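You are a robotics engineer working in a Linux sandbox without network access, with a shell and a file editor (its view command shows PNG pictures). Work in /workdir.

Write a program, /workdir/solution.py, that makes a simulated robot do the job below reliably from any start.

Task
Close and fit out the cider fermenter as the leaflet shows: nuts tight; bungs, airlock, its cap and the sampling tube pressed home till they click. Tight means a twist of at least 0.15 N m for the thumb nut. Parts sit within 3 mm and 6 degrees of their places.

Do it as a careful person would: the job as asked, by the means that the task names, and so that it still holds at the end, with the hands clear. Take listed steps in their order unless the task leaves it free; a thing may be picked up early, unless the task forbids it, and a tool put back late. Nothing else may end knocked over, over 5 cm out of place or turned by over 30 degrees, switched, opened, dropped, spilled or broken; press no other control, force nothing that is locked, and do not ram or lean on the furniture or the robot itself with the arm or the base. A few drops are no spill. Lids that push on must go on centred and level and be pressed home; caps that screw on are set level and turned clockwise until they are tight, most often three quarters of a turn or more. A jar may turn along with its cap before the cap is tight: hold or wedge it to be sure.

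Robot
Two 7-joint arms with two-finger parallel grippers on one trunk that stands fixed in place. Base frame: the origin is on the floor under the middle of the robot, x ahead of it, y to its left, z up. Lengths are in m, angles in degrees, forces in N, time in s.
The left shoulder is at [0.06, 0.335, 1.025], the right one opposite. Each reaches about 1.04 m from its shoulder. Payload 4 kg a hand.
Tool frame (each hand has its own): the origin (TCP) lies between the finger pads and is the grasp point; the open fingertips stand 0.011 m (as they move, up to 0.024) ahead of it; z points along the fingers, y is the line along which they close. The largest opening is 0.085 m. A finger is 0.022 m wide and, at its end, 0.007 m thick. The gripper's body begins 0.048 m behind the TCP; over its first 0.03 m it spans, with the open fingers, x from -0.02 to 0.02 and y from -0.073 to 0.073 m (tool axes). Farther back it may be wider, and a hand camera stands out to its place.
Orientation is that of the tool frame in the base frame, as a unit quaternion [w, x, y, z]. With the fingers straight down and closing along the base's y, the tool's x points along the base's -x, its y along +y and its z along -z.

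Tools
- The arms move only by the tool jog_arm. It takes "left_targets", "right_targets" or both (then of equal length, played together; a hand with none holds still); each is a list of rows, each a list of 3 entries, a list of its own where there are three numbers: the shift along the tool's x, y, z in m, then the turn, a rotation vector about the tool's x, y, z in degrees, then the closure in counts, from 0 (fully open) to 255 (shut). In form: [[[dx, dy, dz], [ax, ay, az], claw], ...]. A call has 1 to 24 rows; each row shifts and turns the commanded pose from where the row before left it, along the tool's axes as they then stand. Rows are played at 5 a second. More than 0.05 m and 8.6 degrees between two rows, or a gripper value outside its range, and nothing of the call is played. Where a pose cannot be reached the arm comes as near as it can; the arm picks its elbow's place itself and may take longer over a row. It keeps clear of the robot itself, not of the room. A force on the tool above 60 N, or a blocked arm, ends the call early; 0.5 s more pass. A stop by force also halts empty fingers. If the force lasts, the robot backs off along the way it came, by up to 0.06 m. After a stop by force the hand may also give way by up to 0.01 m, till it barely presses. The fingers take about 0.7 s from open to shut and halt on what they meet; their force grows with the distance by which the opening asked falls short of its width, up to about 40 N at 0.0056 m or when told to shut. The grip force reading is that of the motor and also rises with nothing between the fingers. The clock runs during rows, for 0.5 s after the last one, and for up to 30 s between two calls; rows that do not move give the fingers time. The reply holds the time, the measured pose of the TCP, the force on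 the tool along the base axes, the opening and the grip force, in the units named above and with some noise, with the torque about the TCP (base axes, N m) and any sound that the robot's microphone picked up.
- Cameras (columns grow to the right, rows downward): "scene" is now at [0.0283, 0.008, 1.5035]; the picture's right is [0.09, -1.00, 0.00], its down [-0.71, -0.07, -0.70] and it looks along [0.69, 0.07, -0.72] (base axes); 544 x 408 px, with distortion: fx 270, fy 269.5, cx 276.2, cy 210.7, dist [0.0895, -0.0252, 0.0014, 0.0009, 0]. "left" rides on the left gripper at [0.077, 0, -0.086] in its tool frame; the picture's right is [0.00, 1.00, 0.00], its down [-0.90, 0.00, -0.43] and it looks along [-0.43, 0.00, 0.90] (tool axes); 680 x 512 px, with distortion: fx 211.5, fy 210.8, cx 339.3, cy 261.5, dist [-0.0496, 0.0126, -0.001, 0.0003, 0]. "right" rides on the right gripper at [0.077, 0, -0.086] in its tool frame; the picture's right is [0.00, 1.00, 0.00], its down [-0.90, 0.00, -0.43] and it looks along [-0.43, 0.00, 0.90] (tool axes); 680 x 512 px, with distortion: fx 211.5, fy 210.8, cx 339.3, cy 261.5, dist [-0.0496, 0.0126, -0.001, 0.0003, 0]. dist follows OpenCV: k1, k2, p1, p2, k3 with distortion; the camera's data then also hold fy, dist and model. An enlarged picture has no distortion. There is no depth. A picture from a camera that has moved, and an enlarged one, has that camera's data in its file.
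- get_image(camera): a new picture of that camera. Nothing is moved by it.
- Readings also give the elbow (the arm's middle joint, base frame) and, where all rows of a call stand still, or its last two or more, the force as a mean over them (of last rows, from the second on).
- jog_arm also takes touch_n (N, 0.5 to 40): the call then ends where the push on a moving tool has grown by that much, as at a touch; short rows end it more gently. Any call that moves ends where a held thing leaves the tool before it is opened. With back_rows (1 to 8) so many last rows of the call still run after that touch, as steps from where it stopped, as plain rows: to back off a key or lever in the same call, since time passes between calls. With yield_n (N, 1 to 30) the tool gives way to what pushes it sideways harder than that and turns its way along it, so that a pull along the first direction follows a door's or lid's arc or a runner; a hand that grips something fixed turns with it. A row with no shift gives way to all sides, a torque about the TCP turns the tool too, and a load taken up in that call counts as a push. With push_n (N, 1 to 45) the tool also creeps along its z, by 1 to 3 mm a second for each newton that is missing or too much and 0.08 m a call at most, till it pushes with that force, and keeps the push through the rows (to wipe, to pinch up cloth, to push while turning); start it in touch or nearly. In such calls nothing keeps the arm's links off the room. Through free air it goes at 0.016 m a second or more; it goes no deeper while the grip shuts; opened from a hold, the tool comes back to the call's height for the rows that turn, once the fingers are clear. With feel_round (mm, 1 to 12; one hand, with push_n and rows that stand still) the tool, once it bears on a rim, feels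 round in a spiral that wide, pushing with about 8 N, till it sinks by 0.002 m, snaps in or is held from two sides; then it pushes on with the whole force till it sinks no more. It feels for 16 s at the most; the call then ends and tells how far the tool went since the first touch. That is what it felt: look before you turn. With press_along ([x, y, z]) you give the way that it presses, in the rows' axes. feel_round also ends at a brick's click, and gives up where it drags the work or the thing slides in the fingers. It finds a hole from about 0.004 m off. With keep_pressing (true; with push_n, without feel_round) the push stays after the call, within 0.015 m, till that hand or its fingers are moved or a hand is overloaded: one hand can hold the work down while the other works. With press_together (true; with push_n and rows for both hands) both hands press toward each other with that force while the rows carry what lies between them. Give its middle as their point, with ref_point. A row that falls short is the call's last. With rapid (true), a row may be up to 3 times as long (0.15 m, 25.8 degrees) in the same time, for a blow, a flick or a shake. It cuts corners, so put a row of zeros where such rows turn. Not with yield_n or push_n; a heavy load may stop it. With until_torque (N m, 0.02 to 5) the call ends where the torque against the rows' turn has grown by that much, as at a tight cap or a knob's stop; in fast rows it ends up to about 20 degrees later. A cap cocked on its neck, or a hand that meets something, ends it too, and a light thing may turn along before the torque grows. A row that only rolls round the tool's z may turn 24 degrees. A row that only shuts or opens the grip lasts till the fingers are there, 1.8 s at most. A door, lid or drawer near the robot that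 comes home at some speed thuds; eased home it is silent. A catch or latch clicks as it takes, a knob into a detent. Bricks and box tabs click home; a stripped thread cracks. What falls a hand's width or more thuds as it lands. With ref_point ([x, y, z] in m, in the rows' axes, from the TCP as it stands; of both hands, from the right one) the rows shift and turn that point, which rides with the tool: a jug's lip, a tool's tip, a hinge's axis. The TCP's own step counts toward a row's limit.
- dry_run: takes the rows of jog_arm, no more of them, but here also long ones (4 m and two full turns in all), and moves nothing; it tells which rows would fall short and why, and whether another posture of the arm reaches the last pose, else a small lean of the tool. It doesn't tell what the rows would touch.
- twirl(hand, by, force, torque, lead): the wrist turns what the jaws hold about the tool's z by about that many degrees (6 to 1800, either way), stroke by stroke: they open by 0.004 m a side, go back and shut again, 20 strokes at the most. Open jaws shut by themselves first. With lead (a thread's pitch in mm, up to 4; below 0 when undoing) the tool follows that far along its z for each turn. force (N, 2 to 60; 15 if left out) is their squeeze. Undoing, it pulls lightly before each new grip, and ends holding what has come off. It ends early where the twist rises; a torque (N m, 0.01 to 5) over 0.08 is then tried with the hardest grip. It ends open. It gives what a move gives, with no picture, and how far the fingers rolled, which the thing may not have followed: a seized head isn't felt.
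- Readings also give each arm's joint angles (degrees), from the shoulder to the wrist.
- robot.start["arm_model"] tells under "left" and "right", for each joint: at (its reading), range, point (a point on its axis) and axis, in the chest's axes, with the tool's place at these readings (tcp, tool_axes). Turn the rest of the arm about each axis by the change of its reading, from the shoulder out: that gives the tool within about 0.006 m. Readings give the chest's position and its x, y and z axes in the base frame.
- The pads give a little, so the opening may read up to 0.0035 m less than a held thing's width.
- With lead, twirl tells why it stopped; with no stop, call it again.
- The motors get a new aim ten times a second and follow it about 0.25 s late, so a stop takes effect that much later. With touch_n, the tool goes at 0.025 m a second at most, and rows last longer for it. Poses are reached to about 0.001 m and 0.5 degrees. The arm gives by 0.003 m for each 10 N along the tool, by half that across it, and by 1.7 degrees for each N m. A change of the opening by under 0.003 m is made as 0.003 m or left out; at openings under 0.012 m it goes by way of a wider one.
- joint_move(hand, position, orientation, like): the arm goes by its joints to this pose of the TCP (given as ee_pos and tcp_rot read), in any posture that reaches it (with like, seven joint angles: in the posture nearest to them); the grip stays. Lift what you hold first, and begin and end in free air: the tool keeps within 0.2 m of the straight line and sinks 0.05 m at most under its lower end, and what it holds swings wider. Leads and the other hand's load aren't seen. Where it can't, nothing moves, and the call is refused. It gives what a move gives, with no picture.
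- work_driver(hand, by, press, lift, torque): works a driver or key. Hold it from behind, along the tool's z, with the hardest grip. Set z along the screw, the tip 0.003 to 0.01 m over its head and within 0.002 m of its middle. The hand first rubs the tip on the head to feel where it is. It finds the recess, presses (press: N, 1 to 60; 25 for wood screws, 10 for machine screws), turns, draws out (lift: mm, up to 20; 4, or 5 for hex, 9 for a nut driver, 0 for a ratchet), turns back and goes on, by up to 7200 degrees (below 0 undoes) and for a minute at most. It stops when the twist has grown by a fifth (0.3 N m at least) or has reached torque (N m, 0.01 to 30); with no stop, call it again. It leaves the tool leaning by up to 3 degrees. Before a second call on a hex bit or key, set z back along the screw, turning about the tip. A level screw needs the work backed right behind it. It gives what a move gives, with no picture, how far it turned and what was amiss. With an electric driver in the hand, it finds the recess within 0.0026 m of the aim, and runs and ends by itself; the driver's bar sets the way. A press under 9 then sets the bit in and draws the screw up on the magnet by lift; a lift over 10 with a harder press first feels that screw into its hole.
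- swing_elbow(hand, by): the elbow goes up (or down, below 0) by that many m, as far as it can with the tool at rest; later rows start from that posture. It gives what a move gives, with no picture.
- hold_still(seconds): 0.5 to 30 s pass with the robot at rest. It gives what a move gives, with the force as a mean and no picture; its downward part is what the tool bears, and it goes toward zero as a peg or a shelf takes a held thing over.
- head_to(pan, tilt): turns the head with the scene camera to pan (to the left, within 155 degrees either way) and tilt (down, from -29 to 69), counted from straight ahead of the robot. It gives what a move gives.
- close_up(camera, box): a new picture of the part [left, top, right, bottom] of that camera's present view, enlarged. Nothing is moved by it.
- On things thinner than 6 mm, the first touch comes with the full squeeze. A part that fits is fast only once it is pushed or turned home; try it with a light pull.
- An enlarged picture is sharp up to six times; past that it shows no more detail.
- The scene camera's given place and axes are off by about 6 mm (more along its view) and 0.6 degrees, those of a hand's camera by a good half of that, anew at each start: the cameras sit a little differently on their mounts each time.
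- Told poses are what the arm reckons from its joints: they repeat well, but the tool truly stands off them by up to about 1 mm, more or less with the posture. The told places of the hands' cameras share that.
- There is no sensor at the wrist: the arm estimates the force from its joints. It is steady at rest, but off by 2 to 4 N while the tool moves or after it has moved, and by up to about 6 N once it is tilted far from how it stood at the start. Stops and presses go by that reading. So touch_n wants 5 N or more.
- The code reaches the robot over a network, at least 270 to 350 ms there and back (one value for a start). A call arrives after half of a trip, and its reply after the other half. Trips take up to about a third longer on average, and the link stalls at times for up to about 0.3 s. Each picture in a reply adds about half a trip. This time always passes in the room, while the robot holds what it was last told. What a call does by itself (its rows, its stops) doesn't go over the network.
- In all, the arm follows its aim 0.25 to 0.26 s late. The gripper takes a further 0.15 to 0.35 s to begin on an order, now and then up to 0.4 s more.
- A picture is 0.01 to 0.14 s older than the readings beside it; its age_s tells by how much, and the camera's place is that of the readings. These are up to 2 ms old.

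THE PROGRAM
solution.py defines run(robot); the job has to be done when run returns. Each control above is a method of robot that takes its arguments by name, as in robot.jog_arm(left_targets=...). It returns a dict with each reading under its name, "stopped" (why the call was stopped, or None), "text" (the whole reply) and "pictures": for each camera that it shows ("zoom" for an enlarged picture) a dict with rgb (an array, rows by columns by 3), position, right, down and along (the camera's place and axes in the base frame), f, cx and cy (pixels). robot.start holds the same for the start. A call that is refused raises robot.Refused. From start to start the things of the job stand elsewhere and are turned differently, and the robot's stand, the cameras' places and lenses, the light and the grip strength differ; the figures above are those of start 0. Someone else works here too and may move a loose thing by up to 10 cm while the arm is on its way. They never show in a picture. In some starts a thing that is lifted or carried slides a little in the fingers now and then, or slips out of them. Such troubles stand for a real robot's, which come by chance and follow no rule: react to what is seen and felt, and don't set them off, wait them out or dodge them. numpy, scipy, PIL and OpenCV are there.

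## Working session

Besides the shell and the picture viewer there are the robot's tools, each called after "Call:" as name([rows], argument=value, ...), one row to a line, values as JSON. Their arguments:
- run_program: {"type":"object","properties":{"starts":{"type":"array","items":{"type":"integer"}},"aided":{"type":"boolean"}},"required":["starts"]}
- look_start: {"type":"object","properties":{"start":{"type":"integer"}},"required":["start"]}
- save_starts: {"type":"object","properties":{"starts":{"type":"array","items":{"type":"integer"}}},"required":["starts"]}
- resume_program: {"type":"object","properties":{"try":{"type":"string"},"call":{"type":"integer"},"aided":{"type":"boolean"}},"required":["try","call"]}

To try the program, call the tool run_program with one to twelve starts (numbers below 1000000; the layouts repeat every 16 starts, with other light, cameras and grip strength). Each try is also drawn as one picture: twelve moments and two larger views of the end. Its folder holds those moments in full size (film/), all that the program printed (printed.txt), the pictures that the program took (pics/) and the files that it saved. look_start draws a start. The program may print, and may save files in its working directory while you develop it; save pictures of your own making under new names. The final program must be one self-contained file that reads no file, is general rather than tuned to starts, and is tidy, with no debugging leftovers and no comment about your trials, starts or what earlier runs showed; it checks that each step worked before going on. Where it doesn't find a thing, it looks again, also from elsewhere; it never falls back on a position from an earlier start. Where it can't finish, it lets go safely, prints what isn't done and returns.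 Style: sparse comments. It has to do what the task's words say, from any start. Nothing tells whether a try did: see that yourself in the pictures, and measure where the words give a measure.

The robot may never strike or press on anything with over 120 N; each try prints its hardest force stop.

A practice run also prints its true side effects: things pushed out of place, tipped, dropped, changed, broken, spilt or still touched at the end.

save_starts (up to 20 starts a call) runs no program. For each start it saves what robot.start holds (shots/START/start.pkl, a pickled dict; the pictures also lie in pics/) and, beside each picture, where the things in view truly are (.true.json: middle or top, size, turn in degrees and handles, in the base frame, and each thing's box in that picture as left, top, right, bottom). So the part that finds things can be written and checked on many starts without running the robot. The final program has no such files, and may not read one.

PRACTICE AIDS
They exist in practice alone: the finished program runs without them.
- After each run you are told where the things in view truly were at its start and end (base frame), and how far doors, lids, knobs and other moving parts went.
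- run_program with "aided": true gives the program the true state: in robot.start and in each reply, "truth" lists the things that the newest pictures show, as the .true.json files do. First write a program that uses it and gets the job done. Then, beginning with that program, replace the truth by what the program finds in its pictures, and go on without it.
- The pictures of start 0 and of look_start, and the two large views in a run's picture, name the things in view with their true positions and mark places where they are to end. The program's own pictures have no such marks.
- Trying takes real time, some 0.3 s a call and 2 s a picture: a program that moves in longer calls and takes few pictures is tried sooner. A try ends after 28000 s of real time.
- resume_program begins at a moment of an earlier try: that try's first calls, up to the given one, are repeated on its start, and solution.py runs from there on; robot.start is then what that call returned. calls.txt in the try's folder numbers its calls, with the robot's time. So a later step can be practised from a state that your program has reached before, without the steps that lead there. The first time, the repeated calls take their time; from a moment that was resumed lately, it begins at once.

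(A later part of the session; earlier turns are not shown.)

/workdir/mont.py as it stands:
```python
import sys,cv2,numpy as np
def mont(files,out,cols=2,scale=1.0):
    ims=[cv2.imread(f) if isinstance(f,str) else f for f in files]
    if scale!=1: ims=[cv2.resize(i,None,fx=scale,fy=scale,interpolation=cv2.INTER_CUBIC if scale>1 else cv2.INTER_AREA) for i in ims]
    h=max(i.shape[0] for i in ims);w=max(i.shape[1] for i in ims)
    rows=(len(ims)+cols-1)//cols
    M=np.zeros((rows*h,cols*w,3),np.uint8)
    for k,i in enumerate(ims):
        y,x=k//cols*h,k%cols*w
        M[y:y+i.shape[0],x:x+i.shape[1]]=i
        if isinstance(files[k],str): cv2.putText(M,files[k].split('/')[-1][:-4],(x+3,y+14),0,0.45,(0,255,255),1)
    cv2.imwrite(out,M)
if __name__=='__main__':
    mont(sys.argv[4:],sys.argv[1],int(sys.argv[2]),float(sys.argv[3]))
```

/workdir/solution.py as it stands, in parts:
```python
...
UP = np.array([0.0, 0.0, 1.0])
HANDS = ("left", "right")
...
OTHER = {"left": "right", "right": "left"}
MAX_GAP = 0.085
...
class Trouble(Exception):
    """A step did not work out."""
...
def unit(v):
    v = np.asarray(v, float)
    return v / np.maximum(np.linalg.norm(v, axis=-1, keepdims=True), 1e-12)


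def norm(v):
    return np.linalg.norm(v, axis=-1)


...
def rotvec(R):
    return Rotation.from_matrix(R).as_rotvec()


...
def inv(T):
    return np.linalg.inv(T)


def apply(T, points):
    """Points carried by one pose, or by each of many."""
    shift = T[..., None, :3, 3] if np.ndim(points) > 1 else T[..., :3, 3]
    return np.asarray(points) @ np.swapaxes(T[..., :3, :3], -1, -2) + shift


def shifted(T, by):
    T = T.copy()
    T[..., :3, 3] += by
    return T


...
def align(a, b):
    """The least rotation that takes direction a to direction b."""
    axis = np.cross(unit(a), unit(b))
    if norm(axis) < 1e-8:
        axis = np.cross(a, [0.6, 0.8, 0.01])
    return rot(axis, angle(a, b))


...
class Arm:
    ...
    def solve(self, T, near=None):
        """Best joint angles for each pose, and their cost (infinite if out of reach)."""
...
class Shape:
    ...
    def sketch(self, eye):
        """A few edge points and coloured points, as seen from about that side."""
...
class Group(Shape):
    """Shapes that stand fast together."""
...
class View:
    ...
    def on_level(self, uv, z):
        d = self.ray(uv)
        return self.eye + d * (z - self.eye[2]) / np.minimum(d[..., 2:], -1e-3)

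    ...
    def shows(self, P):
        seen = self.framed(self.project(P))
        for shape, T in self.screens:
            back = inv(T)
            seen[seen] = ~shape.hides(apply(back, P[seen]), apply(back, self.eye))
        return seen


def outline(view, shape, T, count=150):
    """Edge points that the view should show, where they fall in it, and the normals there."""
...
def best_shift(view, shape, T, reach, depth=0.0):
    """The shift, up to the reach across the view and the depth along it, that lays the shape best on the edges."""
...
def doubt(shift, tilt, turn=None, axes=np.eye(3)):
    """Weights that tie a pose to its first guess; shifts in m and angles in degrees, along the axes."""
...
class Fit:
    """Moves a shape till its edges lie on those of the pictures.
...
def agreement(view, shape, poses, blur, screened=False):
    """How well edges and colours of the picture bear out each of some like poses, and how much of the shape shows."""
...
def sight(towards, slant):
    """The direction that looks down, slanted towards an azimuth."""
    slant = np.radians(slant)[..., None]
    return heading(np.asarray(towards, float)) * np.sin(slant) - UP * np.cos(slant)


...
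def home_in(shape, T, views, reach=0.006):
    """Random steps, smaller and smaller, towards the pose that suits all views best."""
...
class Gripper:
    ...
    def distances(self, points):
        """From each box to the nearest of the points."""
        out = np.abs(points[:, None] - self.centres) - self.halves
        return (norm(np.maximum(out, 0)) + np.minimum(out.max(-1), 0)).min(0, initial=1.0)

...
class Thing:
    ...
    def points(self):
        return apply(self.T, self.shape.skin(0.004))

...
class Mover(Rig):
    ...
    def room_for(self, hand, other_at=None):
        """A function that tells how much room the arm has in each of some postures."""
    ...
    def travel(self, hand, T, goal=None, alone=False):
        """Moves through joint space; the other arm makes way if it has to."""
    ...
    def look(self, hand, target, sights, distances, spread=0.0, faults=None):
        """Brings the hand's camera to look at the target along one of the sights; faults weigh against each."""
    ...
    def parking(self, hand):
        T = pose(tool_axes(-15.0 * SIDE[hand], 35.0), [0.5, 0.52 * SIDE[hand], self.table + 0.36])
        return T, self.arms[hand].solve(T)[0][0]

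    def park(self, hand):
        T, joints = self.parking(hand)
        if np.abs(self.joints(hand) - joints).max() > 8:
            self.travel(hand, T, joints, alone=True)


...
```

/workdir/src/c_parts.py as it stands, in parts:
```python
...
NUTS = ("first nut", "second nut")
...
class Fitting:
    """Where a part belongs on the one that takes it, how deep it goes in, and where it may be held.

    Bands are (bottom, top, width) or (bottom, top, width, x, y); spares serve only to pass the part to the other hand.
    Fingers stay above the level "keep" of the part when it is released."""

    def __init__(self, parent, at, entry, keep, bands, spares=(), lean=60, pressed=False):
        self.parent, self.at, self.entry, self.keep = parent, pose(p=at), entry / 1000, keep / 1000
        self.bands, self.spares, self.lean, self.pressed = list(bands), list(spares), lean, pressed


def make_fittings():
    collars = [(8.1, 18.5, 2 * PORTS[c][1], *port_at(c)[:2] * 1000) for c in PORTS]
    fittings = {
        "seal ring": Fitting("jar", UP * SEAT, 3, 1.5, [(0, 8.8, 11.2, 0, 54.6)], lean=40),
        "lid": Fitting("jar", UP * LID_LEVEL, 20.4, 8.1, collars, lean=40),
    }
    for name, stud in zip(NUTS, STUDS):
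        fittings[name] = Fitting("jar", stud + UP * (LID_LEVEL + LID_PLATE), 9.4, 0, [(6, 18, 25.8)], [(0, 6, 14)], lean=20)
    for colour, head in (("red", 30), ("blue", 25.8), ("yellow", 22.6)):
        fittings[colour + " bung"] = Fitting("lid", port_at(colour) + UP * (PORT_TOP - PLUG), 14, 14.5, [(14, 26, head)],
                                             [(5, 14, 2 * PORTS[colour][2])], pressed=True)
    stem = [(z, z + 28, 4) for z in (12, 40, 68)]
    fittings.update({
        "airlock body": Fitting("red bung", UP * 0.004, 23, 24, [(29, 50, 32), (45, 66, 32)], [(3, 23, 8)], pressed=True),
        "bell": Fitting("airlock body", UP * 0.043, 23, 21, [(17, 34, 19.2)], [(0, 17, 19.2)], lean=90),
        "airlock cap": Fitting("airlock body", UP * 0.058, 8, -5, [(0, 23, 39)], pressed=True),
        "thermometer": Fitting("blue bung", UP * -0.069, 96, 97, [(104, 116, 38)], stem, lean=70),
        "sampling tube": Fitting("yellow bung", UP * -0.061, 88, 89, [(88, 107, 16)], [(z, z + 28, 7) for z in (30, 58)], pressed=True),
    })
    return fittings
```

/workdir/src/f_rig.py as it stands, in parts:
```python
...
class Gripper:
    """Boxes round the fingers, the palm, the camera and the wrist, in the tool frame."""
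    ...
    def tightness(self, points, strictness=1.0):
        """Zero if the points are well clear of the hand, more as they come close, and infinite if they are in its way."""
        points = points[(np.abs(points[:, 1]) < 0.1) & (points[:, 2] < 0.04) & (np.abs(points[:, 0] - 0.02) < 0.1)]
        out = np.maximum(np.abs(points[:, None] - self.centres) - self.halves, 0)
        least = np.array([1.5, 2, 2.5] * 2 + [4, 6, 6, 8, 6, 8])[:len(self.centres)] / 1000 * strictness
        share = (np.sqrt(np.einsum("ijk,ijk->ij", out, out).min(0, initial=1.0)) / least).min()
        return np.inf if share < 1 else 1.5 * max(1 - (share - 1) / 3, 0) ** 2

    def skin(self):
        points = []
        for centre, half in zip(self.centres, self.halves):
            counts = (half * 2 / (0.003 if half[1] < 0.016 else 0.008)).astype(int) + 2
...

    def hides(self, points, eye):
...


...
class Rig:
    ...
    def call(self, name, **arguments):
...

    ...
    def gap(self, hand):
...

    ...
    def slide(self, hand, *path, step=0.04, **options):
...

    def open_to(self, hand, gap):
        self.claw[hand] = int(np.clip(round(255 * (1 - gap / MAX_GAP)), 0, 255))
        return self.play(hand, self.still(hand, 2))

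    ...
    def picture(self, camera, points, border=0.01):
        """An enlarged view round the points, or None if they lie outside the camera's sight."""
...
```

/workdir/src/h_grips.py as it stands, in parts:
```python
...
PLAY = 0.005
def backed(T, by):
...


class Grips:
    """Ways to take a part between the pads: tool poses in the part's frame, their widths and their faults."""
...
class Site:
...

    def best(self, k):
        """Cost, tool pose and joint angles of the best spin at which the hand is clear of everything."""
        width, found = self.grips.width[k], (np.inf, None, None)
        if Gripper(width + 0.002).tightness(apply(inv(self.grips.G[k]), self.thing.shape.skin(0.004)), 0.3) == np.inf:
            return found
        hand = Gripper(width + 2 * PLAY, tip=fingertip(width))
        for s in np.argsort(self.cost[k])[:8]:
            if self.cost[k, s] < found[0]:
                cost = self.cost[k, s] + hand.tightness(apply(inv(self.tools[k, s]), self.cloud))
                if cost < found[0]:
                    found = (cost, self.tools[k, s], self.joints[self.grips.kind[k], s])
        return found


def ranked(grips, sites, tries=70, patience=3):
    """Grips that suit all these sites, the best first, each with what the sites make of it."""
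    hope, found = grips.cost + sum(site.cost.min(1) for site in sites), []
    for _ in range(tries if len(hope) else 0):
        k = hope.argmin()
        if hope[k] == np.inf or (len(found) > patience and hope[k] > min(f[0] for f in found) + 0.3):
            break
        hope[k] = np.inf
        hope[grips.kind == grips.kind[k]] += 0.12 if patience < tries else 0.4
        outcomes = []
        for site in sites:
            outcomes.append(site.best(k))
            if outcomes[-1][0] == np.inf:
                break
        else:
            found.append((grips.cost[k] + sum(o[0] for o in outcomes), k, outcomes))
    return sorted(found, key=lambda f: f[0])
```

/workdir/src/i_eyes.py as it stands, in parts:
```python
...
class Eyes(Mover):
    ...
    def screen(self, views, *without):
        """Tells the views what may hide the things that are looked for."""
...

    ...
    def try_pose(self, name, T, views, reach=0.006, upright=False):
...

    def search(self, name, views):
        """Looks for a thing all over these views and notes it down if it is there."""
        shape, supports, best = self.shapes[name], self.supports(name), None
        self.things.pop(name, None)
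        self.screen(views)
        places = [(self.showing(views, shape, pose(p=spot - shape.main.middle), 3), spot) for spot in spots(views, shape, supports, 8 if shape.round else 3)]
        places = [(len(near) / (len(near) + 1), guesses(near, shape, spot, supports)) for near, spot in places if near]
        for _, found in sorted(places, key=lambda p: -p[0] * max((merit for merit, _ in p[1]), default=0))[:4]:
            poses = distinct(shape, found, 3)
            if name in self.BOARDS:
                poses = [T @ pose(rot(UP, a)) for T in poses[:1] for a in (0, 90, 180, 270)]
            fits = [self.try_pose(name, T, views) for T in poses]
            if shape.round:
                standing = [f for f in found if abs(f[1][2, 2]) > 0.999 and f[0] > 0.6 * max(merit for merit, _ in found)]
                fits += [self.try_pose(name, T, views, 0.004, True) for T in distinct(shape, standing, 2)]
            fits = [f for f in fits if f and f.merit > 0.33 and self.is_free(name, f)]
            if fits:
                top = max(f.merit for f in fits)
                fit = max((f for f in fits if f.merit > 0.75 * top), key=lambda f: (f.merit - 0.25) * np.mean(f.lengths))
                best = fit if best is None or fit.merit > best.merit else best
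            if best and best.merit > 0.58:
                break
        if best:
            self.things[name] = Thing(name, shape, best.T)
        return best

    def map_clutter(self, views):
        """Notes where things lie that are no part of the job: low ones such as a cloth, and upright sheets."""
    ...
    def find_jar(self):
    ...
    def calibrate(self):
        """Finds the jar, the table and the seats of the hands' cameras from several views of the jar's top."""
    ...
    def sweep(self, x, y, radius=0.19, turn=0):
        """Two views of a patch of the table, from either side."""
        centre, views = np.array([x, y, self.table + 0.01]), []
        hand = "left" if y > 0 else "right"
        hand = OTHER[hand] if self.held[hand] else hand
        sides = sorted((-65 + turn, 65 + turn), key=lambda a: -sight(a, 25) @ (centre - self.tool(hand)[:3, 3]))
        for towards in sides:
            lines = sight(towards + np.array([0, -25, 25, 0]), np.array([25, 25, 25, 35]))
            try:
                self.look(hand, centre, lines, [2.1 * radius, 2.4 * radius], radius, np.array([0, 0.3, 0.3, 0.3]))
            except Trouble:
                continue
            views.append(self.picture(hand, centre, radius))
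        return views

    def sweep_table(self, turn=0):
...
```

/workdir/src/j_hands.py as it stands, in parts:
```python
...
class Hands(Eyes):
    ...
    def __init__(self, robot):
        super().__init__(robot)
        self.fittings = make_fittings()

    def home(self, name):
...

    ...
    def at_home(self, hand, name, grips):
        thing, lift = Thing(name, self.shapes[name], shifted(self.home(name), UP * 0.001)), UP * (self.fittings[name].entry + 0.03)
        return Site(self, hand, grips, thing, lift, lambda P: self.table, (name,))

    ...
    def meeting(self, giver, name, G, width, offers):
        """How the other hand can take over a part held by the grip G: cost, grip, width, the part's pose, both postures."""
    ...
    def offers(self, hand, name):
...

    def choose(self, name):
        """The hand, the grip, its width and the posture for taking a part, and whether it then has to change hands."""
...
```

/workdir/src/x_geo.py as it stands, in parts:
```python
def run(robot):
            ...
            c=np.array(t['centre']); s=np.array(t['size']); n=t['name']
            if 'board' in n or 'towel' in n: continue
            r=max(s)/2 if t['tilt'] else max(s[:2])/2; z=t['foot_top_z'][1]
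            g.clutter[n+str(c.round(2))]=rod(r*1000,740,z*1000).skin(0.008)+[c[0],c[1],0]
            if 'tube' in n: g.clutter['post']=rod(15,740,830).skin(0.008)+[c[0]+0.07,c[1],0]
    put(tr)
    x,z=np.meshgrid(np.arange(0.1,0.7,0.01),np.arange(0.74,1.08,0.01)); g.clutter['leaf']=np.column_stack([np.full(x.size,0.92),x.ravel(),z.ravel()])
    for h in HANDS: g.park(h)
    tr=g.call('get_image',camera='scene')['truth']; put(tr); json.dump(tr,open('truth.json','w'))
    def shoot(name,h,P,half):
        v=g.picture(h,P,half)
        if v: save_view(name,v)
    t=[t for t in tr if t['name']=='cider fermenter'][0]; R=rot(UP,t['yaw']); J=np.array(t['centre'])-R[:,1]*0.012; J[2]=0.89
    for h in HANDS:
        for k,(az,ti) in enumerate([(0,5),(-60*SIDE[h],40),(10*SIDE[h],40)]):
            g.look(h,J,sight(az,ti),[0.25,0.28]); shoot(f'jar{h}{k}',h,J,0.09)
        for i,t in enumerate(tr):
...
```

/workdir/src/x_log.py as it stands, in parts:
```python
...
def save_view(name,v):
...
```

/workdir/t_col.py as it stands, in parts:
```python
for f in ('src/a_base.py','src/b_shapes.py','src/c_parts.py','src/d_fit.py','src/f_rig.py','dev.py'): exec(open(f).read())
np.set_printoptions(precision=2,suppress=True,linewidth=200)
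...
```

```bash
cd /workdir && export OMP_NUM_THREADS=1; python3 - <<'E'
s=open('src/c_parts.py').read()
s=s.replace('''    Fingers stay above the level "keep" of the part when it is released."""''','''    The fingers stay above the part's level "keep", and let go of it "drop" above its place."""''')
s=s.replace("lean=60, pressed=False):","lean=60, drop=0.0, pressed=False):").replace("self.lean, self.pressed = list(bands), list(spares), lean, pressed","self.lean, self.drop, self.pressed = list(bands), list(spares), lean, drop / 1000, pressed")
s=s.replace("[(0, 8.8, 11.2, 0, 54.6)], lean=40)","[(0, 8.8, 11.2, 0, 54.6)], lean=30, drop=2.5)").replace("[(0, 17, 19.2)], lean=90)","[(0, 17, 19.2)], lean=70, drop=3)")
open('src/c_parts.py','w').write(s)

s=open('src/h_grips.py').read()
s=s.replace('''    def best(self, k):''','''    def best(self, k, strictness=1.0):''')
s=s.replace('''        if Gripper(width + 0.002).tightness(apply(inv(self.grips.G[k]), self.thing.shape.skin(0.004)), 0.3) == np.inf:
            return found
''','')
s=s.replace("hand.tightness(apply(inv(self.tools[k, s]), self.cloud))","hand.tightness(apply(inv(self.tools[k, s]), self.cloud), strictness)")
s=s.replace('''        outcomes = []
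''','''        outcomes = []
        if Gripper(grips.width[k] + 0.002).tightness(apply(inv(grips.G[k]), sites[0].thing.shape.skin(0.004)), 0.3) == np.inf:
            continue
''')
open('src/h_grips.py','w').write(s)

s=open('src/f_rig.py').read()
s=s.replace('''    def open_to(self''','''    def settle(self, hand, T, step=0.02):
        """Goes to a pose in free air, and makes up for what the arm fell short."""
        for _ in range(3):
            reply = self.slide(hand, T, step=step)
            off = inv(self.tool(hand)) @ T
            if reply["stopped"] or (norm(off[:3, 3]) < 0.0003 and norm(rotvec(off[:3, :3])) < 0.004):
                break
        if reply["stopped"] or norm(off[:3, 3]) > 0.003:
            raise Trouble(f"the {hand} hand did not get to its place ({reply['stopped']})")

    def open_to(self''')
open('src/f_rig.py','w').write(s)

s=open('src/i_eyes.py').read()
s=s.replace('''    def search(self, name, views):
        """Looks for a thing all over these views and notes it down if it is there."""
        shape, supports, best = self.shapes[name], self.supports(name), None
        self.things.pop(name, None)
        self.screen(views)
''','''    def search(self, name, views):
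        """Looks for a thing all over these views and notes it down if it is there."""
        shape, supports, best = self.shapes[name], self.supports(name), None
        self.things.pop(name, None)
        self.screen(views)
''')
s+='''
    def watch(self, hand, thing, slants, distances, spread, unlike=(), target=None):
        """A view of a thing from where little hides it, and from another side than some earlier views."""
        target = thing.middle if target is None else target
        towards, slant = (a.ravel() for a in np.meshgrid(np.arange(0, 360, 20.0), slants))
        lines, other, faults = sight(towards, slant), OTHER[hand], []
        screens = [(self.posts.get(t.name, t.shape), t.T) for t in self.things.values()
                   if t.name != thing.name and norm(t.middle - target) < t.shape.radius + 0.15]
        screens += [(Gripper(self.gap(other)), self.tool(other))] * bool(self.held[other])
        for line in lines:
            eye = target - distances[0] * line
            P = apply(thing.T, thing.shape.sketch(apply(inv(thing.T), eye))[0][::2])
            hidden = np.any([shape.hides(apply(inv(T), P), apply(inv(T), eye)) for shape, T in screens] + [P[:, 0] < 0], 0)
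            alike = max((abs(line @ unit(target - view.eye)) for view in unlike), default=0)
            faults.append(4 * hidden.mean() + 12 * max(alike - 0.5, 0) ** 2)
        self.look(hand, target, lines, distances, spread, np.array(faults))
        return self.picture(hand, target, spread)

    def free_hand(self, place):
        hand = "left" if place[1] > 0.02 else "right"
        return OTHER[hand] if self.held[hand] else hand

    def refresh(self, views, *without):
        """Makes sure that the loose things in these views are still where they were."""
        for name, thing in list(self.things.items()):
            if name not in (*without, *self.BOARDS, "jar", *self.fitted) and norm(thing.middle - views[0].on_level(views[0].size / 2, self.table)) < 0.3:
                self.screen(views, name)
                near = [v for v in views if v.shows(thing.points[::20]).mean() > 0.6]
                fit = self.try_pose(name, thing.T, near, 0.003, abs(thing.T[2, 2]) > 0.999) if near else None
                if fit and fit.merit < 0.2:
                    self.find(name, thing.middle)

    def find(self, name, last=None):
        """Looks for a thing round its last place, and then all over the table."""
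        if last is not None:
            for turn in (0, 40):
                views = self.sweep(*np.clip(last[:2], (0.58, -0.46), (0.88, 0.46)), 0.16, turn)
                if views and self.search(name, views):
                    return
        for turn in (30, -30):
            if self.search(name, self.sweep_table(turn)):
                return
        raise Trouble(f"the {name} was not found")

    def locate(self, name):
        """Takes a close look at a thing from two sides."""
        for _ in range(3):
            if name not in self.things:
                self.find(name)
            thing, views = self.things[name], []
            spread = thing.shape.radius + 0.035
            near = max(0.17, 2 * spread)
            for _ in range(2):
                views.append(self.watch(self.free_hand(thing.middle), thing, (20, 35, 50), [near, near + 0.04, near + 0.09], spread, views))
            self.screen(views, name)
            before = self.try_pose(name, thing.T, views, 0.004, abs(thing.T[2, 2]) > 0.999)
            fit = self.search(name, views)
            if before and before.merit > max(0.38, 1.02 * fit.merit if fit else 0):
                fit, self.things[name] = before, Thing(name, thing.shape, before.T)
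            if fit is None:
                self.find(name, thing.middle)
            elif norm(self.things[name].middle - thing.middle) < 0.025:
                self.refresh(views, name)
                return fit
        raise Trouble(f"the {name} could not be made out")
'''
s=s.replace('''        hand = "left" if y > 0 else "right"
        hand = OTHER[hand] if self.held[hand] else hand
''','''        hand = self.free_hand(centre)
''')
open('src/i_eyes.py','w').write(s)

s=open('src/j_hands.py').read()
s=s.replace("shifted(self.home(name), UP * 0.001)), UP * (self.fittings[name].entry + 0.03)","shifted(self.home(name), UP * max(self.fittings[name].drop, 0.001))), UP * (self.fittings[name].entry + 0.03)")
s+='''
    def stand_off(self, hand, poses, joints):
        """Travels to the first of these poses at which the arm has room, or else to the roomiest."""
        postures, cost = self.arms[hand].solve(poses, joints)
        room = self.room_for(hand, self.joints(OTHER[hand]) if self.held[OTHER[hand]] else self.parking(OTHER[hand])[1])(postures)
        room[np.isinf(cost) | (np.abs(postures - joints).max(1) > 60)] = -1
        k = np.argmax(np.minimum(room, 0.018))
        if room[k] < -0.01:
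            raise Trouble(f"the {hand} hand has no room to start from")
        self.travel(hand, poses[k], postures[k])

    def seize(self, hand, thing, G, width, joints):
        """Closes in on a thing under the hand's own camera and shuts the fingers on it."""
        name, shape = thing.name, thing.shape
        self.open_to(hand, width + 2 * PLAY)
        self.stand_off(hand, np.array([backed(thing.T @ G, d) for d in (0.06, 0.08, 0.11, 0.14)]), joints)
        for back in (0.045, 0.03):
            self.settle(hand, backed(thing.T @ G, back))
            view = self.picture(hand, thing.points)
            self.screen([view], name)
            tilt = 0.5 if abs(thing.T[2, 2]) > 0.999 else 2
            ties = doubt((0.002, 0.002, 0.0006), 1)
            ties[3:, 3:] = doubt(1, tilt, 0.1 if shape.round else 1.5, thing.T[:3, :3])[3:, 3:]
            fits = [Fit(shape, shifted(thing.T, shift), [view], ties, slack=0.2) for shift in (0, best_shift(view, shape, thing.T, 0.004))]
            fit = max(fits, key=lambda f: f.share)
            if fit.share < 0.3 or agreement(view, shape, fit.T[None], 0.002, True)[1] < 0.1:
                self.slide(hand, backed(self.tool(hand), 0.03))
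                raise Trouble(f"the {name} is not where it was")
            moved, thing.T = norm(apply(fit.T, G[:3, 3]) - apply(thing.T, G[:3, 3])), fit.T
            if moved < 0.002:
                break
        self.settle(hand, backed(thing.T @ G, 0.025))
        self.slide(hand, thing.T @ G, step=0.003, touch_n=7)
        if norm(self.tool(hand)[:3, 3] - apply(thing.T, G[:3, 3])) > 0.003:
            self.slide(hand, backed(thing.T @ G, 0.06), step=0.02)
            raise Trouble(f"the fingers met something on their way to the {name}")
        self.open_to(hand, 0)
        self.held[hand], self.widths[hand] = Thing(name, shape, inv(G)), width
        if not self.holding(hand):
            self.let_go(hand)
            raise Trouble(f"the fingers missed the {name}")

    def holding(self, hand):
        return max(self.widths[hand] - 0.0065, 0.0008) < self.gap(hand) < self.widths[hand] + 0.003

    def let_go(self, hand, back=0.06):
        """Opens the fingers a little and draws them back the way they point."""
        self.open_to(hand, max(self.widths[hand], self.gap(hand)) + 2 * PLAY)
        self.held[hand] = None
        self.slide(hand, backed(self.tool(hand), back), step=0.015)

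    def lift_out(self, hand, rise):
        """Lifts the load straight up, and then on by the roomiest way."""
        first = shifted(self.tool(hand), UP * rise)
        ways = np.vstack([UP, *[-sight(np.arange(0, 360, 45.0), np.full(8, slant)) for slant in (30, 60)]])
        poses = shifted(np.tile(first, (len(ways), 4, 1, 1)), ways[:, None] * np.linspace(0.015, 0.06, 4)[:, None])
        joints, cost = self.arms[hand].solve(poses, self.joints(hand))
        room = np.where(np.isinf(cost), -0.05, self.room_for(hand)(joints)).reshape(-1, 4)
        best = np.argmax(np.minimum(room, 0.025) @ (4, 3, 2, 2) + 0.02 * ways[:, 2])
        reply = self.slide(hand, first, step=0.008)
        return reply if reply["stopped"] else self.slide(hand, poses[best, -1], step=0.015)

    def check_load(self, hand):
        if not self.holding(hand):
            raise Trouble(f"the {self.held[hand].name} slipped out of the fingers")

    def fetch(self, name):
        """Takes a part from where it lies; returns the hand that then holds it fit for its place."""
        self.locate(name)
        _, hand, G, width, joints, passing = self.choose(name)
        rise = self.rise(name)
        self.seize(hand, self.things[name], G, width, joints)
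        del self.things[name]
        self.lift_out(hand, rise)
        self.check_load(hand)
        return self.pass_over(hand) if passing else hand

    def pass_over(self, giver):
        taker, load = OTHER[giver], self.held[giver]
        plan = self.meeting(giver, load.name, inv(load.T), self.widths[giver], self.offers(taker, load.name))
        if plan[0] == np.inf:
            raise Trouble(f"the {load.name} cannot change hands")
        _, B, width, T, giving, taking = plan
        self.travel(giver, T @ inv(load.T), giving)
        self.check_load(giver)
        self.open_to(taker, MAX_GAP)
        thing, views = Thing(load.name, load.shape, self.tool(giver) @ load.T), []
        for _ in range(2):
            views.append(self.watch(taker, thing, (30, 60, 90), [0.2, 0.25], load.shape.radius + 0.02, views))
        thing.T = self.gauge(giver, views + [self.picture(giver, thing.points)]).T
        self.seize(taker, thing, B, width, taking)
        self.let_go(giver, 0.07)
        self.check_load(taker)
        return taker

    def gauge(self, hand, views, shift=0.0, known=False):
        """Finds how the load sits in the fingers."""
        load, tool, views = self.held[hand], self.tool(hand), [v for v in views if v]
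        first = shifted(tool @ load.T, shift)
        self.screen(views, load.name)
        ties = doubt((0.002, 0.0008, 0.002), np.array([1.5, 8, 2]), None, tool[:3, :3]) * (12 if known else 1)
        starts = [first] if known else [first, home_in(load.shape, first, views, 0.003)]
        fits = [Fit(load.shape, T, views, ties, (2, 1.2, 0.7, 0.5, 0.4, 0.4), slack=0.3, count=250) for T in starts]
        fit = max(fits, key=lambda f: f.share)
        load.T = inv(tool) @ fit.T
        return fit
'''
s=s.replace("        self.fittings = make_fittings()\n","        self.fittings, self.widths = make_fittings(), {}\n")
open('src/j_hands.py','w').write(s)
E
cat > src/k_job.py <<'E'


# ---------------------------------------------------------------- the job

class Job(Hands):
    def survey(self):
        for hand in HANDS:
            self.park(hand)
        self.find_jar()
        self.calibrate()
        views = self.sweep_table()
        for name in (*self.BOARDS, "lid", "seal ring", "red bung", "blue bung", "yellow bung", "airlock cap", "bell", *NUTS,
                     "sampling tube", "airlock body", "thermometer"):
            self.search(name, views)
        self.map_clutter(views)

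    def register(self, views, *without):
        """Lines the views up with the jar and what is on it."""
        names = [n for n in ("jar", *self.fitted) if n not in without]
        first = self.things["jar"].T
        group = Group([(self.shapes[n], inv(first) @ self.things[n].T) for n in names])
        self.screen(views, *names)
        for view in views:
            view.screens += [(load.shape, self.tool(hand) @ load.T) for hand, load in self.held.items() if load]
        fit = Fit(group, first, views, doubt((0.001, 0.001, 0.0002), 0.03, 0.5), slack=3, count=400)
        fit.shifts = [T[:3, 3] - view.eye for T, view in zip(fit.poses, views)]
        for name in ("jar", *self.fitted):
            self.things[name].T = fit.T @ inv(first) @ self.things[name].T
        return fit.keep()

    def aim(self, hand, height):
        """The tool pose that puts the load so high above its place."""
        load, tool = self.held[hand], self.tool(hand)
        now, goal = tool @ load.T, shifted(self.home(load.name), UP * height)
        if load.shape.round:
            goal[:3, :3] = align(now[:3, 2], goal[:3, 2]) @ now[:3, :3]
        return goal @ inv(load.T)

    def height(self, hand):
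        load = self.held[hand]
        return (self.tool(hand) @ load.T)[2, 3] - self.home(load.name)[2, 3]

    def bring(self, hand):
        """Carries the load to just above its place."""
        load = self.held[hand]
        grips = Grips(inv(load.T)[None], np.array([self.widths[hand]]), np.zeros(1), np.zeros(1, int))
        cost, tool, joints = self.at_home(hand, load.name, grips).best(0, 0.5)
        if cost == np.inf:
            raise Trouble(f"the {load.name} cannot be put in as it is held")
        over = shifted(tool, UP * (self.fittings[load.name].entry + 0.012))
        self.stand_off(hand, np.array([shifted(backed(over, b), UP * h) for b, h in ((0, 0.03), (0.02, 0.02), (0.03, 0.04), (0.05, 0.06))]), joints)
        self.check_load(hand)
        self.settle(hand, over)

    def line_up(self, hand):
        """Looks at the load and its place from several sides, till the one hangs right above the other."""
        load, watcher = self.held[hand], OTHER[hand]
        entry, spread = self.fittings[load.name].entry, max(load.shape.radius + 0.02, 0.04)
        thing = Thing(load.name, load.shape, self.tool(hand) @ load.T)
        target = (thing.middle + 2 * apply(self.home(load.name), UP * entry)) / 3
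        near = max(0.17, 2.1 * spread)
        self.open_to(watcher, MAX_GAP)
        views = [self.picture(hand, target, spread)]
        for _ in range(2):
            views.append(self.watch(watcher, thing, (45, 60, 75), [near, near + 0.04, near + 0.09], spread, views, target))
        for turn in range(4):
            self.check_load(hand)
            place = self.register(views)
            fit = self.gauge(hand, views, 0 if turn else place.shifts[0], turn > 0)
            off = inv(fit.T) @ self.aim(hand, self.height(hand)) @ load.T
            self.note(f"line_up {load.name}", place, fit, off, views)
            self.settle(hand, self.aim(hand, entry + 0.005))
            if turn and norm(off[:2, 3]) < 0.0004 and norm(rotvec(off[:3, :3])) < 0.012:
                return
            views = [self.picture(h, target, spread) for h in (hand, watcher)]

    def note(self, *a):
        pass
E
sed -i 's/\[a-j\]/[a-k]/' build.sh off.py
cat > src/x_dev.py <<'E'
import pickle
def _note(self,tag,place,fit,off,views):
    print(f"  {tag} t={self.state['time']} place {np.round(place.shares,2)} shifts {np.round(np.array(place.shifts)*1000,1).tolist()} part {np.round(fit.shares,2)} off {np.round(off[:3,3]*1000,2)} {np.round(np.degrees(rotvec(off[:3,:3])),1)}")
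    names=['jar',*self.fitted]; jar=self.things['jar'].T
    for v in views:
        self.npic=getattr(self,'npic',0)+1; n=f"g{self.npic:03d}_{tag.replace(' ','_')}"
        save_view(n,v); im=v.rgb[:,:,::-1].copy()
        keep=v.screens; v.screens=keep+[(fit.shape,fit.T)]
        v.screens=v.hands+[(fit.shape,fit.T)]
        for u in outline(v,place.shape,place.T,400)[1]: cv2.circle(im,(int(u[0]*16),int(u[1]*16)),12,(255,255,0),-1,cv2.LINE_AA,4)
        v.screens=keep
        for u in outline(v,fit.shape,fit.T,250)[1]: cv2.circle(im,(int(u[0]*16),int(u[1]*16)),12,(255,0,255),-1,cv2.LINE_AA,4)
        cv2.imwrite(n+'_o.jpg',im)
Job.note=_note
def checkpoint(g,tag):
    d={k:v for k,v in g.__dict__.items() if k not in('robot','shapes','posts','fittings','arms','things','held')}
    d['things']={n:t.T for n,t in g.things.items()}; d['held']={h:t and (t.name,t.T) for h,t in g.held.items()}
    d['start0']=g.start0
    pickle.dump(d,open(f'ck_{g.ncall}.pkl','wb')); print(f'== checkpoint {tag}: call {g.ncall} t={g.state["time"]} cpu={time.process_time():.0f}',flush=True)
def restore(robot):
    if robot.start['time']==0:
        g=Job(robot); g.start0=robot.start; return g,False
    import glob
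    best=None
    for f in sorted(glob.glob('/workdir/runs/*/ck_*.pkl'),key=os.path.getmtime,reverse=True):
        if f'/{open("/workdir/resume.txt").read().split()[0]}/' in f and f.endswith(f'ck_{open("/workdir/resume.txt").read().split()[1]}.pkl'): best=f
    d=pickle.load(open(best,'rb')); now=robot.start
    class R: start=d['start0']
    g=Job(R); g.robot=robot; th,he=d.pop('things'),d.pop('held'); g.__dict__.update(d); g.state=now
    g.things={n:Thing(n,g.shapes[n],T) for n,T in th.items()}; g.held={h:t and Thing(t[0],g.shapes[t[0]],t[1]) for h,t in he.items()}
    print('resumed',best,now['time'],d['state']['time'])
    return g,True
def show_truth(g,*names):
    r=g.call('get_image',camera='scene')
    for t in r.get('truth',[]):
        if any(n in t['name'] for n in names): print('   truth',t['name'],t['centre'],t.get('yaw'),t.get('tilt'))
E
cat > src/x_t1.py <<'E'
def run(robot):
    g,res=restore(robot)
    if not res: g.survey(); checkpoint(g,'survey')
    for name in ('seal ring','lid'):
        hand=g.fetch(name); print(name,hand,g.gap(hand))
        g.bring(hand); g.line_up(hand)
        g.slide(hand,g.aim(hand,g.fittings[name].drop-0.002*(name=='lid')),step=0.0015,touch_n=6); print('height',g.height(hand))
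        T=g.tool(hand)@g.held[hand].T
        g.let_go(hand); g.things[name]=Thing(name,g.shapes[name],g.home(name)); g.fitted.append(name)
        checkpoint(g,name)
    for h in HANDS: g.park(h)
E
./build.sh x_log.py x_dev.py x_t1.py; python3 -c "import ast;ast.parse(open('solution.py').read())"; cat t_mock2.py | head -40
```

```text
exec(open('/workdir/t_mock.py').read().split('r=R(')[0])
r=R(int(sys.argv[1])); g=Eyes(r); t=[t for t in r.tr if 'cider' in t['name']][0]
g.things['jar']=Thing('jar',g.shapes['jar'],pose(rot(UP,t['yaw']),[*t['centre'][:2],0.74]))
for h in HANDS: g.park(h)
top=apply(g.things['jar'].T,UP*SEAT)
for hand in HANDS:
    for towards, slant, distance in ((10, 35, 0.27), (0, 5, 0.24), (-70, 35, 0.3)):
        g.look(hand, top, sight([towards * SIDE[hand]], [slant]), [distance, distance + 0.04], 0.09)
V=g.sweep_table(); print(len(V),r.s['time'])
```

Call:
run_program(starts=[0,10], aided=true)

```text
start 0: the program crashed; ended at 229 s after 90 calls; force stops 0; side effects: wj seal is still touched; picture: runs/009_start0/film.png
truly, at the start (base frame, m): cider fermenter middle [0.728, 0.057, 0.828], turned -101.0 degrees; seal ring middle [0.881, -0.321, 0.752], turned -46.0 degrees; fermenter lid middle [0.805, 0.382, 0.771], turned -90.0 degrees; airlock bell middle [0.708, -0.318, 0.767], turned 42.0 degrees; thermometer middle [0.69, -0.217, 0.761], turned 20.0 degrees; thumb nut middle [0.729, 0.204, 0.749], turned 153.0 degrees; thumb nut middle [0.567, 0.232, 0.749], turned 67.0 degrees; red bung middle [0.666, 0.488, 0.764], turned -90.0 degrees; blue bung middle [0.666, 0.436, 0.764], turned -90.0 degrees; yellow bung middle [0.668, 0.533, 0.753], turned 108.0 degrees; airlock body middle [0.584, 0.055, 0.756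], turned -51.0 degrees; airlock cap middle [0.728, -0.395, 0.76], turned -177.0 degrees; sampling tube middle [0.714, -0.154, 0.81], turned -76.0 degrees
truly, at the end (base frame, m): cider fermenter middle [0.719, 0.052, 0.828], turned -118.0 degrees; seal ring middle [0.707, 0.046, 0.914], turned -70.0 degrees; fermenter lid middle [0.805, 0.382, 0.771], turned -90.0 degrees; airlock bell middle [0.708, -0.318, 0.767], turned 42.0 degrees; thermometer middle [0.69, -0.217, 0.761], turned 20.0 degrees; thumb nut middle [0.729, 0.204, 0.749], turned 153.0 degrees; thumb nut middle [0.567, 0.232, 0.749], turned 67.0 degrees; red bung middle [0.666, 0.488, 0.764], turned -90.0 degrees; blue bung middle [0.666, 0.436, 0.764], turned -90.0 degrees; yellow bung middle [0.668, 0.533, 0.753], turned 108.0 degrees; airlock body middle [0.584, 0.055, 0.756], turned -51.0 degrees; airlock cap middle [0.728, -0.395, 0.76], turned -177.0 degrees; sampling tube middle [0.714, -0.154, 0.81], turned -76.0 degrees; lid board middle [0.76, 0.382, 0.752], turned -90.0 degrees; airlock board middle [0.736, -0.246, 0.78], turned -76.0 degrees; cider fermenter leaflet middle [1.046, 0.338, 0.873], turned -89.0 degrees
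== checkpoint survey: call 55 t=125.3 cpu=49
seal ring right 0.0099
  line_up seal ring t=216.5 place [0.42 0.66 0.6 ] shifts [[-0.1, -0.1, -0.0], [0.5, 0.1, 0.5], [0.0, 0.4, 0.2]] part [0.   0.77 0.  ] off [ 23.87 674.45  12.64] [1.1 0.3 0. ]
Traceback (most recent call last):
  File "solution.py", line 1913, in run
    g.bring(hand); g.line_up(hand)
                   ~~~~~~~~~^^^^^^
  File "solution.py", line 1840, in line_up
    self.settle(hand, self.aim(hand, entry + 0.005))
    ~~~~~~~~~~~^^^^^^^^^^^^^^^^^^^^^^^^^^^^^^^^^^^^^
  File "solution.py", line 1016, in settle
    raise Trouble(f"the {hand} hand did not get to its place ({reply['stopped']})")
<run_path>.Trouble: the right hand did not get to its place (stopped in row 2 (right hand): the arm was blocked (hand on the other arm); the commanded pose is now the measured one)

start 10: the program crashed; ended at 231 s after 94 calls; force stops 0; side effects: wj seal is still touched; picture: runs/009_start10/film.png
truly, at the start (base frame, m): cider fermenter middle [0.66, 0.02, 0.828], turned -90.0 degrees; seal ring middle [0.824, -0.283, 0.754], turned -100.0 degrees; fermenter lid middle [0.776, 0.343, 0.771], turned -89.0 degrees; airlock bell middle [0.554, -0.326, 0.749], turned 107.0 degrees; thermometer middle [0.516, -0.065, 0.798], turned -57.0 degrees; thumb nut middle [0.63, 0.163, 0.749], turned -15.0 degrees; thumb nut middle [0.743, 0.161, 0.749], turned 143.0 degrees; red bung middle [0.634, 0.444, 0.764], turned -89.0 degrees; blue bung middle [0.636, 0.392, 0.764], turned -89.0 degrees; yellow bung middle [0.534, 0.296, 0.753], turned -137.0 degrees; airlock body middle [0.541, 0.031, 0.756], turned -72.0 degrees; airlock cap middle [0.727, -0.438, 0.758], turned 97.0 degrees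; sampling tube middle [0.68, -0.196, 0.81], turned -71.0 degrees
truly, at the end (base frame, m): cider fermenter middle [0.66, 0.02, 0.828], turned -90.0 degrees; seal ring middle [0.628, -0.056, 0.938], turned -178.0 degrees; fermenter lid middle [0.776, 0.343, 0.771], turned -89.0 degrees; airlock bell middle [0.554, -0.326, 0.749], turned 107.0 degrees; thermometer middle [0.516, -0.065, 0.798], turned -57.0 degrees; thumb nut middle [0.63, 0.163, 0.749], turned -15.0 degrees; thumb nut middle [0.743, 0.161, 0.749], turned 143.0 degrees; red bung middle [0.634, 0.444, 0.764], turned -89.0 degrees; blue bung middle [0.636, 0.392, 0.764], turned -89.0 degrees; yellow bung middle [0.534, 0.296, 0.753], turned -137.0 degrees; airlock body middle [0.541, 0.031, 0.756], turned -72.0 degrees; airlock cap middle [0.727, -0.438, 0.758], turned 97.0 degrees; sampling tube middle [0.68, -0.196, 0.81], turned -71.0 degrees; lid board middle [0.732, 0.342, 0.752], turned -89.0 degrees; airlock board middle [0.712, -0.286, 0.78], turned -71.0 degrees; cider fermenter leaflet middle [0.996, 0.28, 0.873], turned -89.0 degrees
== checkpoint survey: call 54 t=124.6 cpu=48
seal ring right 0.0108
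  line_up seal ring t=221.4 place [0.45 0.34 0.7 ] shifts [[0.8, -0.1, 0.0], [0.2, -0.1, -1.2], [-0.8, -0.6, -0.4]] part [0. 0. 0.] off [-536.78  219.88 -154.34] [-35.1  -0.    0. ]
Traceback (most recent call last):
  File "solution.py", line 1913, in run
    g.bring(hand); g.line_up(hand)
                   ~~~~~~~~~^^^^^^
  File "solution.py", line 1840, in line_up
    self.settle(hand, self.aim(hand, entry + 0.005))
    ~~~~~~~~~~~^^^^^^^^^^^^^^^^^^^^^^^^^^^^^^^^^^^^^
  File "solution.py", line 1016, in settle
    raise Trouble(f"the {hand} hand did not get to its place ({reply['stopped']})")
<run_path>.Trouble: the right hand did not get to its place (stopped in row 8 (right hand): the arm was blocked (hand on the other arm); the commanded pose is now the measured one)
```

```bash
cd /workdir/runs/009_start0 && python3 ../../mont.py /tmp/m.png 3 0.6 g00?_*_o.jpg ../009_start10/g00?_*_o.jpg; sed -n '56,200p' log.txt | cut -c1-330
```

```text
#56 joint_move right {'position': [0.792, -0.318, 0.821], 'like': [-10.798, 54.056, -18.508, 72.901, 18.004, 28.126, -21.407]} rows=0 t=158.5 p=[0.7922, -0.3176, 0.8209] q=[-11, 55, -18, 72, 18, 28, -21] F=[0.4, 0.7, 0.3] M=[-0.1, 0.06, 0.05] gap=0.0853 gf=0.2 | 
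#57 close_up  {'camera': 'right', 'box': [192, 86, 487, 307]}
#58 joint_move right {'position': [0.841, -0.235, 0.893], 'like': [16.087, 62.426, -3.274, 39.819, 33.704, 62.2, 10.788]} rows=0 t=162.2 p=[0.8411, -0.234, 0.8926] q=[16, 63, -3, 39, 33, 62, 11] F=[-0.2, 1.9, -0.5] M=[-0.07, 0.16, -0.14] gap=0.0853 gf=0.1 | 
#59 joint_move right {'position': [0.826, -0.278, 0.83], 'like': [20.174, 75.607, 0.0, 28.829, 45.99, 75.216, 12.908]} rows=0 t=164.0 p=[0.8261, -0.2778, 0.8296] q=[20, 76, 2, 29, 44, 75, 14] F=[-1.1, 2.7, 1.4] M=[0.17, 0.2, -0.04] gap=0.0853 gf=0.1 | 
#60 close_up  {'camera': 'right', 'box': [195, 108, 483, 324]}
#61 jog_arm right {} rows=2 t=167.8 p=[0.8262, -0.2778, 0.8299] q=[20, 76, 2, 29, 44, 75, 14] F=[-0.7, 2.5, 1.6] M=[0.21, 0.23, -0.09] gap=0.0211 gf=0.1 | 
#62 joint_move right {'position': [0.864, -0.312, 0.936], 'like': [4.352, 61.824, -9.634, 30.323, 24.725, 66.988, 26.651]} rows=0 t=170.0 p=[0.8635, -0.3124, 0.9363] q=[4, 62, -10, 30, 25, 67, 27] F=[0.4, 1.9, -0.1] M=[-0.13, 0.2, -0.05] gap=0.0211 gf=0.2 | 
#63 joint_move right {'position': [0.83, -0.298, 0.834], 'like': [-12.828, 61.461, -17.019, 54.121, -10.785, 44.433, 41.125]} rows=0 t=172.8 p=[0.8294, -0.2979, 0.8342] q=[-13, 62, -17, 54, -11, 44, 41] F=[0.8, 0.7, -0.2] M=[-0.07, 0.11, 0.15] gap=0.0211 gf=0.1 | 
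#64 jog_arm right {} rows=1 t=173.9 p=[0.8363, -0.2932, 0.8221] q=[-12, 64, -17, 52, -10, 44, 41] F=[0.8, 0.7, 0.5] M=[-0.09, 0.14, 0.12] gap=0.0211 gf=0.0 | 
#65 jog_arm right {} rows=1 t=175.0 p=[0.8361, -0.2925, 0.8216] q=[-12, 64, -17, 53, -11, 43, 42] F=[1.2, 0.7, 0.0] M=[-0.12, 0.22, 0.12] gap=0.0211 gf=0.0 | 
#66 jog_arm right {} rows=1 t=176.1 p=[0.8351, -0.293, 0.8208] q=[-12, 64, -17, 52, -10, 44, 41] F=[0.7, 0.2, 0.1] M=[-0.09, 0.16, 0.11] gap=0.0211 gf=0.1 | 
#67 close_up  {'camera': 'right', 'box': [291, 192, 518, 362]}
#68 jog_arm right {} rows=1 t=178.0 p=[0.8438, -0.286, 0.8056] q=[-12, 66, -17, 50, -11, 44, 41] F=[1.1, -0.9, 0.0] M=[0.18, 0.18, 0.21] gap=0.0211 gf=0.1 | 
#69 jog_arm right {} rows=1 t=179.2 p=[0.8435, -0.2859, 0.8039] q=[-12, 66, -17, 50, -11, 43, 41] F=[1.2, -0.8, -0.3] M=[0.17, 0.26, 0.31] gap=0.0211 gf=0.1 | 
#70 jog_arm right {} rows=1 t=180.2 p=[0.8436, -0.2867, 0.8039] q=[-12, 66, -17, 51, -11, 42, 42] F=[1.6, 0.4, 0.1] M=[0.03, 0.16, 0.2] gap=0.0211 gf=0.0 | 
#71 jog_arm right {'touch_n': 7} rows=9 t=183.0 p=[0.8535, -0.2786, 0.7831] q=[-10, 69, -17, 47, -11, 43, 41] F=[-0.7, 0.7, 1.2] M=[-0.13, -0.08, 0.17] gap=0.0211 gf=0.0 | 
#72 jog_arm right {} rows=2 t=184.8 p=[0.8535, -0.2787, 0.7835] q=[-10, 69, -17, 47, -11, 43, 41] F=[-0.7, 0.8, 1.4] M=[-0.12, -0.08, 0.17] gap=0.0099 gf=40.0 | 
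#73 jog_arm right {} rows=4 t=186.6 p=[0.8535, -0.2786, 0.8161] q=[-10, 67, -16, 46, -10, 46, 40] F=[1.1, 0.0, -0.7] M=[0.07, 0.25, 0.06] gap=0.0099 gf=39.9 | 
#74 jog_arm right {} rows=4 t=188.3 p=[0.8532, -0.278, 0.8751] q=[-9, 63, -15, 43, -10, 53, 37] F=[-0.2, 0.4, -1.1] M=[0.09, 0.03, 0.04] gap=0.0099 gf=39.6 | 
#75 joint_move right {'position': [0.762, -0.019, 1.072], 'like': [6.593, 43.36, -26.729, 52.599, 4.98, 51.333, 25.869]} rows=0 t=190.6 p=[0.7617, -0.0183, 1.0727] q=[7, 44, -26, 52, 4, 51, 26] F=[0.5, 2.6, 0.2] M=[-0.3, 0.19, 0.06] gap=0.0099 gf=40.3 | 
#76 joint_move right {'position': [0.671, 0.091, 0.963], 'like': [19.419, 43.377, -20.937, 70.574, 6.543, 34.294, 14.213]} rows=0 t=192.5 p=[0.6709, 0.0912, 0.9631] q=[20, 44, -21, 70, 7, 34, 14] F=[0.7, 1.4, -0.7] M=[-0.12, 0.15, 0.1] gap=0.0099 gf=39.8 | 
#77 jog_arm right {} rows=2 t=193.9 p=[0.6711, 0.0922, 0.9318] q=[19, 46, -21, 72, 7, 30, 14] F=[0.7, 0.4, 0.6] M=[-0.15, 0.17, 0.27] gap=0.0099 gf=39.7 | 
#78 jog_arm right {} rows=1 t=195.1 p=[0.6711, 0.0913, 0.9335] q=[20, 46, -20, 72, 7, 30, 14] F=[0.3, 0.7, -0.7] M=[-0.03, -0.01, 0.09] gap=0.0099 gf=39.8 | 
#79 jog_arm right {} rows=1 t=196.2 p=[0.6714, 0.0908, 0.933] q=[19, 46, -21, 72, 7, 30, 15] F=[0.8, 0.2, -1.0] M=[0.12, 0.04, 0.3] gap=0.0099 gf=39.8 | 
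#80 jog_arm left {} rows=2 t=197.6 p=[0.5066, 0.3511, 1.0257] q=[-25, 17, -48, 103, 42, 62, -13] F=[0.6, -1.0, -1.7] M=[0.03, 0.08, -0.07] gap=0.0853 gf=0.0 | 
#81 close_up  {'camera': 'right', 'box': [264, 194, 567, 422]}
#82 joint_move right {'position': [0.765, -0.073, 1.14], 'like': [1.845, 30.396, -25.308, 72.408, 10.205, 28.391, 22.002]} rows=0 t=200.6 p=[0.7649, -0.0724, 1.1404] q=[2, 31, -25, 72, 9, 28, 23] F=[1.4, 1.0, 0.3] M=[-0.14, 0.4, 0.09] gap=0.0099 gf=40.1 | 
#83 joint_move right {'position': [0.5, -0.52, 1.1], 'like': [-100.63, 21.843, -81.323, 98.659, -0.329, 49.844, 40.567]} rows=0 t=206.1 p=[0.5, -0.5202, 1.1004] q=[-97, 23, -77, 97, 1, 50, 41] F=[1.0, 1.8, 0.7] M=[-0.21, 0.39, 0.03] gap=0.0099 gf=39.5 | 
#84 joint_move left {'position': [0.688, 0.163, 0.948], 'like': [-31.6, 67.698, -49.708, 65.146, -26.017, 63.581, -10.467]} rows=0 t=210.6 p=[0.6878, 0.1623, 0.948] q=[-31, 69, -48, 64, -27, 64, -10] F=[-2.0, 1.3, 0.3] M=[-0.15, -0.13, 0.32] gap=0.0853 gf=0.0 | 
#85 close_up  {'camera': 'left', 'box': [229, 138, 449, 303]}
#86 joint_move left {'position': [0.663, 0.139, 0.967], 'like': [-18.912, 37.278, -24.754, 110.398, -105.903, 32.011, -64.519]} rows=0 t=216.5 p=[0.6628, 0.1386, 0.9669] q=[-19, 38, -25, 110, -105, 32, -65] F=[-1.2, -0.5, -1.6] M=[-0.11, -0.08, 0.19] gap=0.0853 gf=0.1 | 
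#87 close_up  {'camera': 'left', 'box': [230, 139, 449, 303]}
#88 jog_arm right {} rows=24 t=223.6 p=[0.6358, -0.0777, 0.9808] q=[10, 29, -24, 95, 41, 29, -44] F=[1.9, 0.2, 0.8] M=[-0.06, 0.4, 0.11] gap=0.0099 gf=39.3 | 
#89 jog_arm right {} rows=11 t=226.7 p=[0.7001, 0.0975, 0.9267] q=[30, 49, -18, 66, 42, 38, -50] F=[-11.0, -31.4, 8.2] M=[1.13, -0.19, 1.49] gap=0.0099 gf=39.6 | 
#90 jog_arm right {} rows=2 t=228.5 p=[0.6975, 0.0985, 0.9205] q=[33, 52, -16, 60, 41, 47, -50] F=[-0.6, -3.7, 4.3] M=[0.29, 0.36, 0.28] gap=0.0099 gf=39.9 | stops so far: 1 ; stopped in row 2 (right hand): the arm was blocked (hand on the other arm); the commanded pose is now the measured one
```

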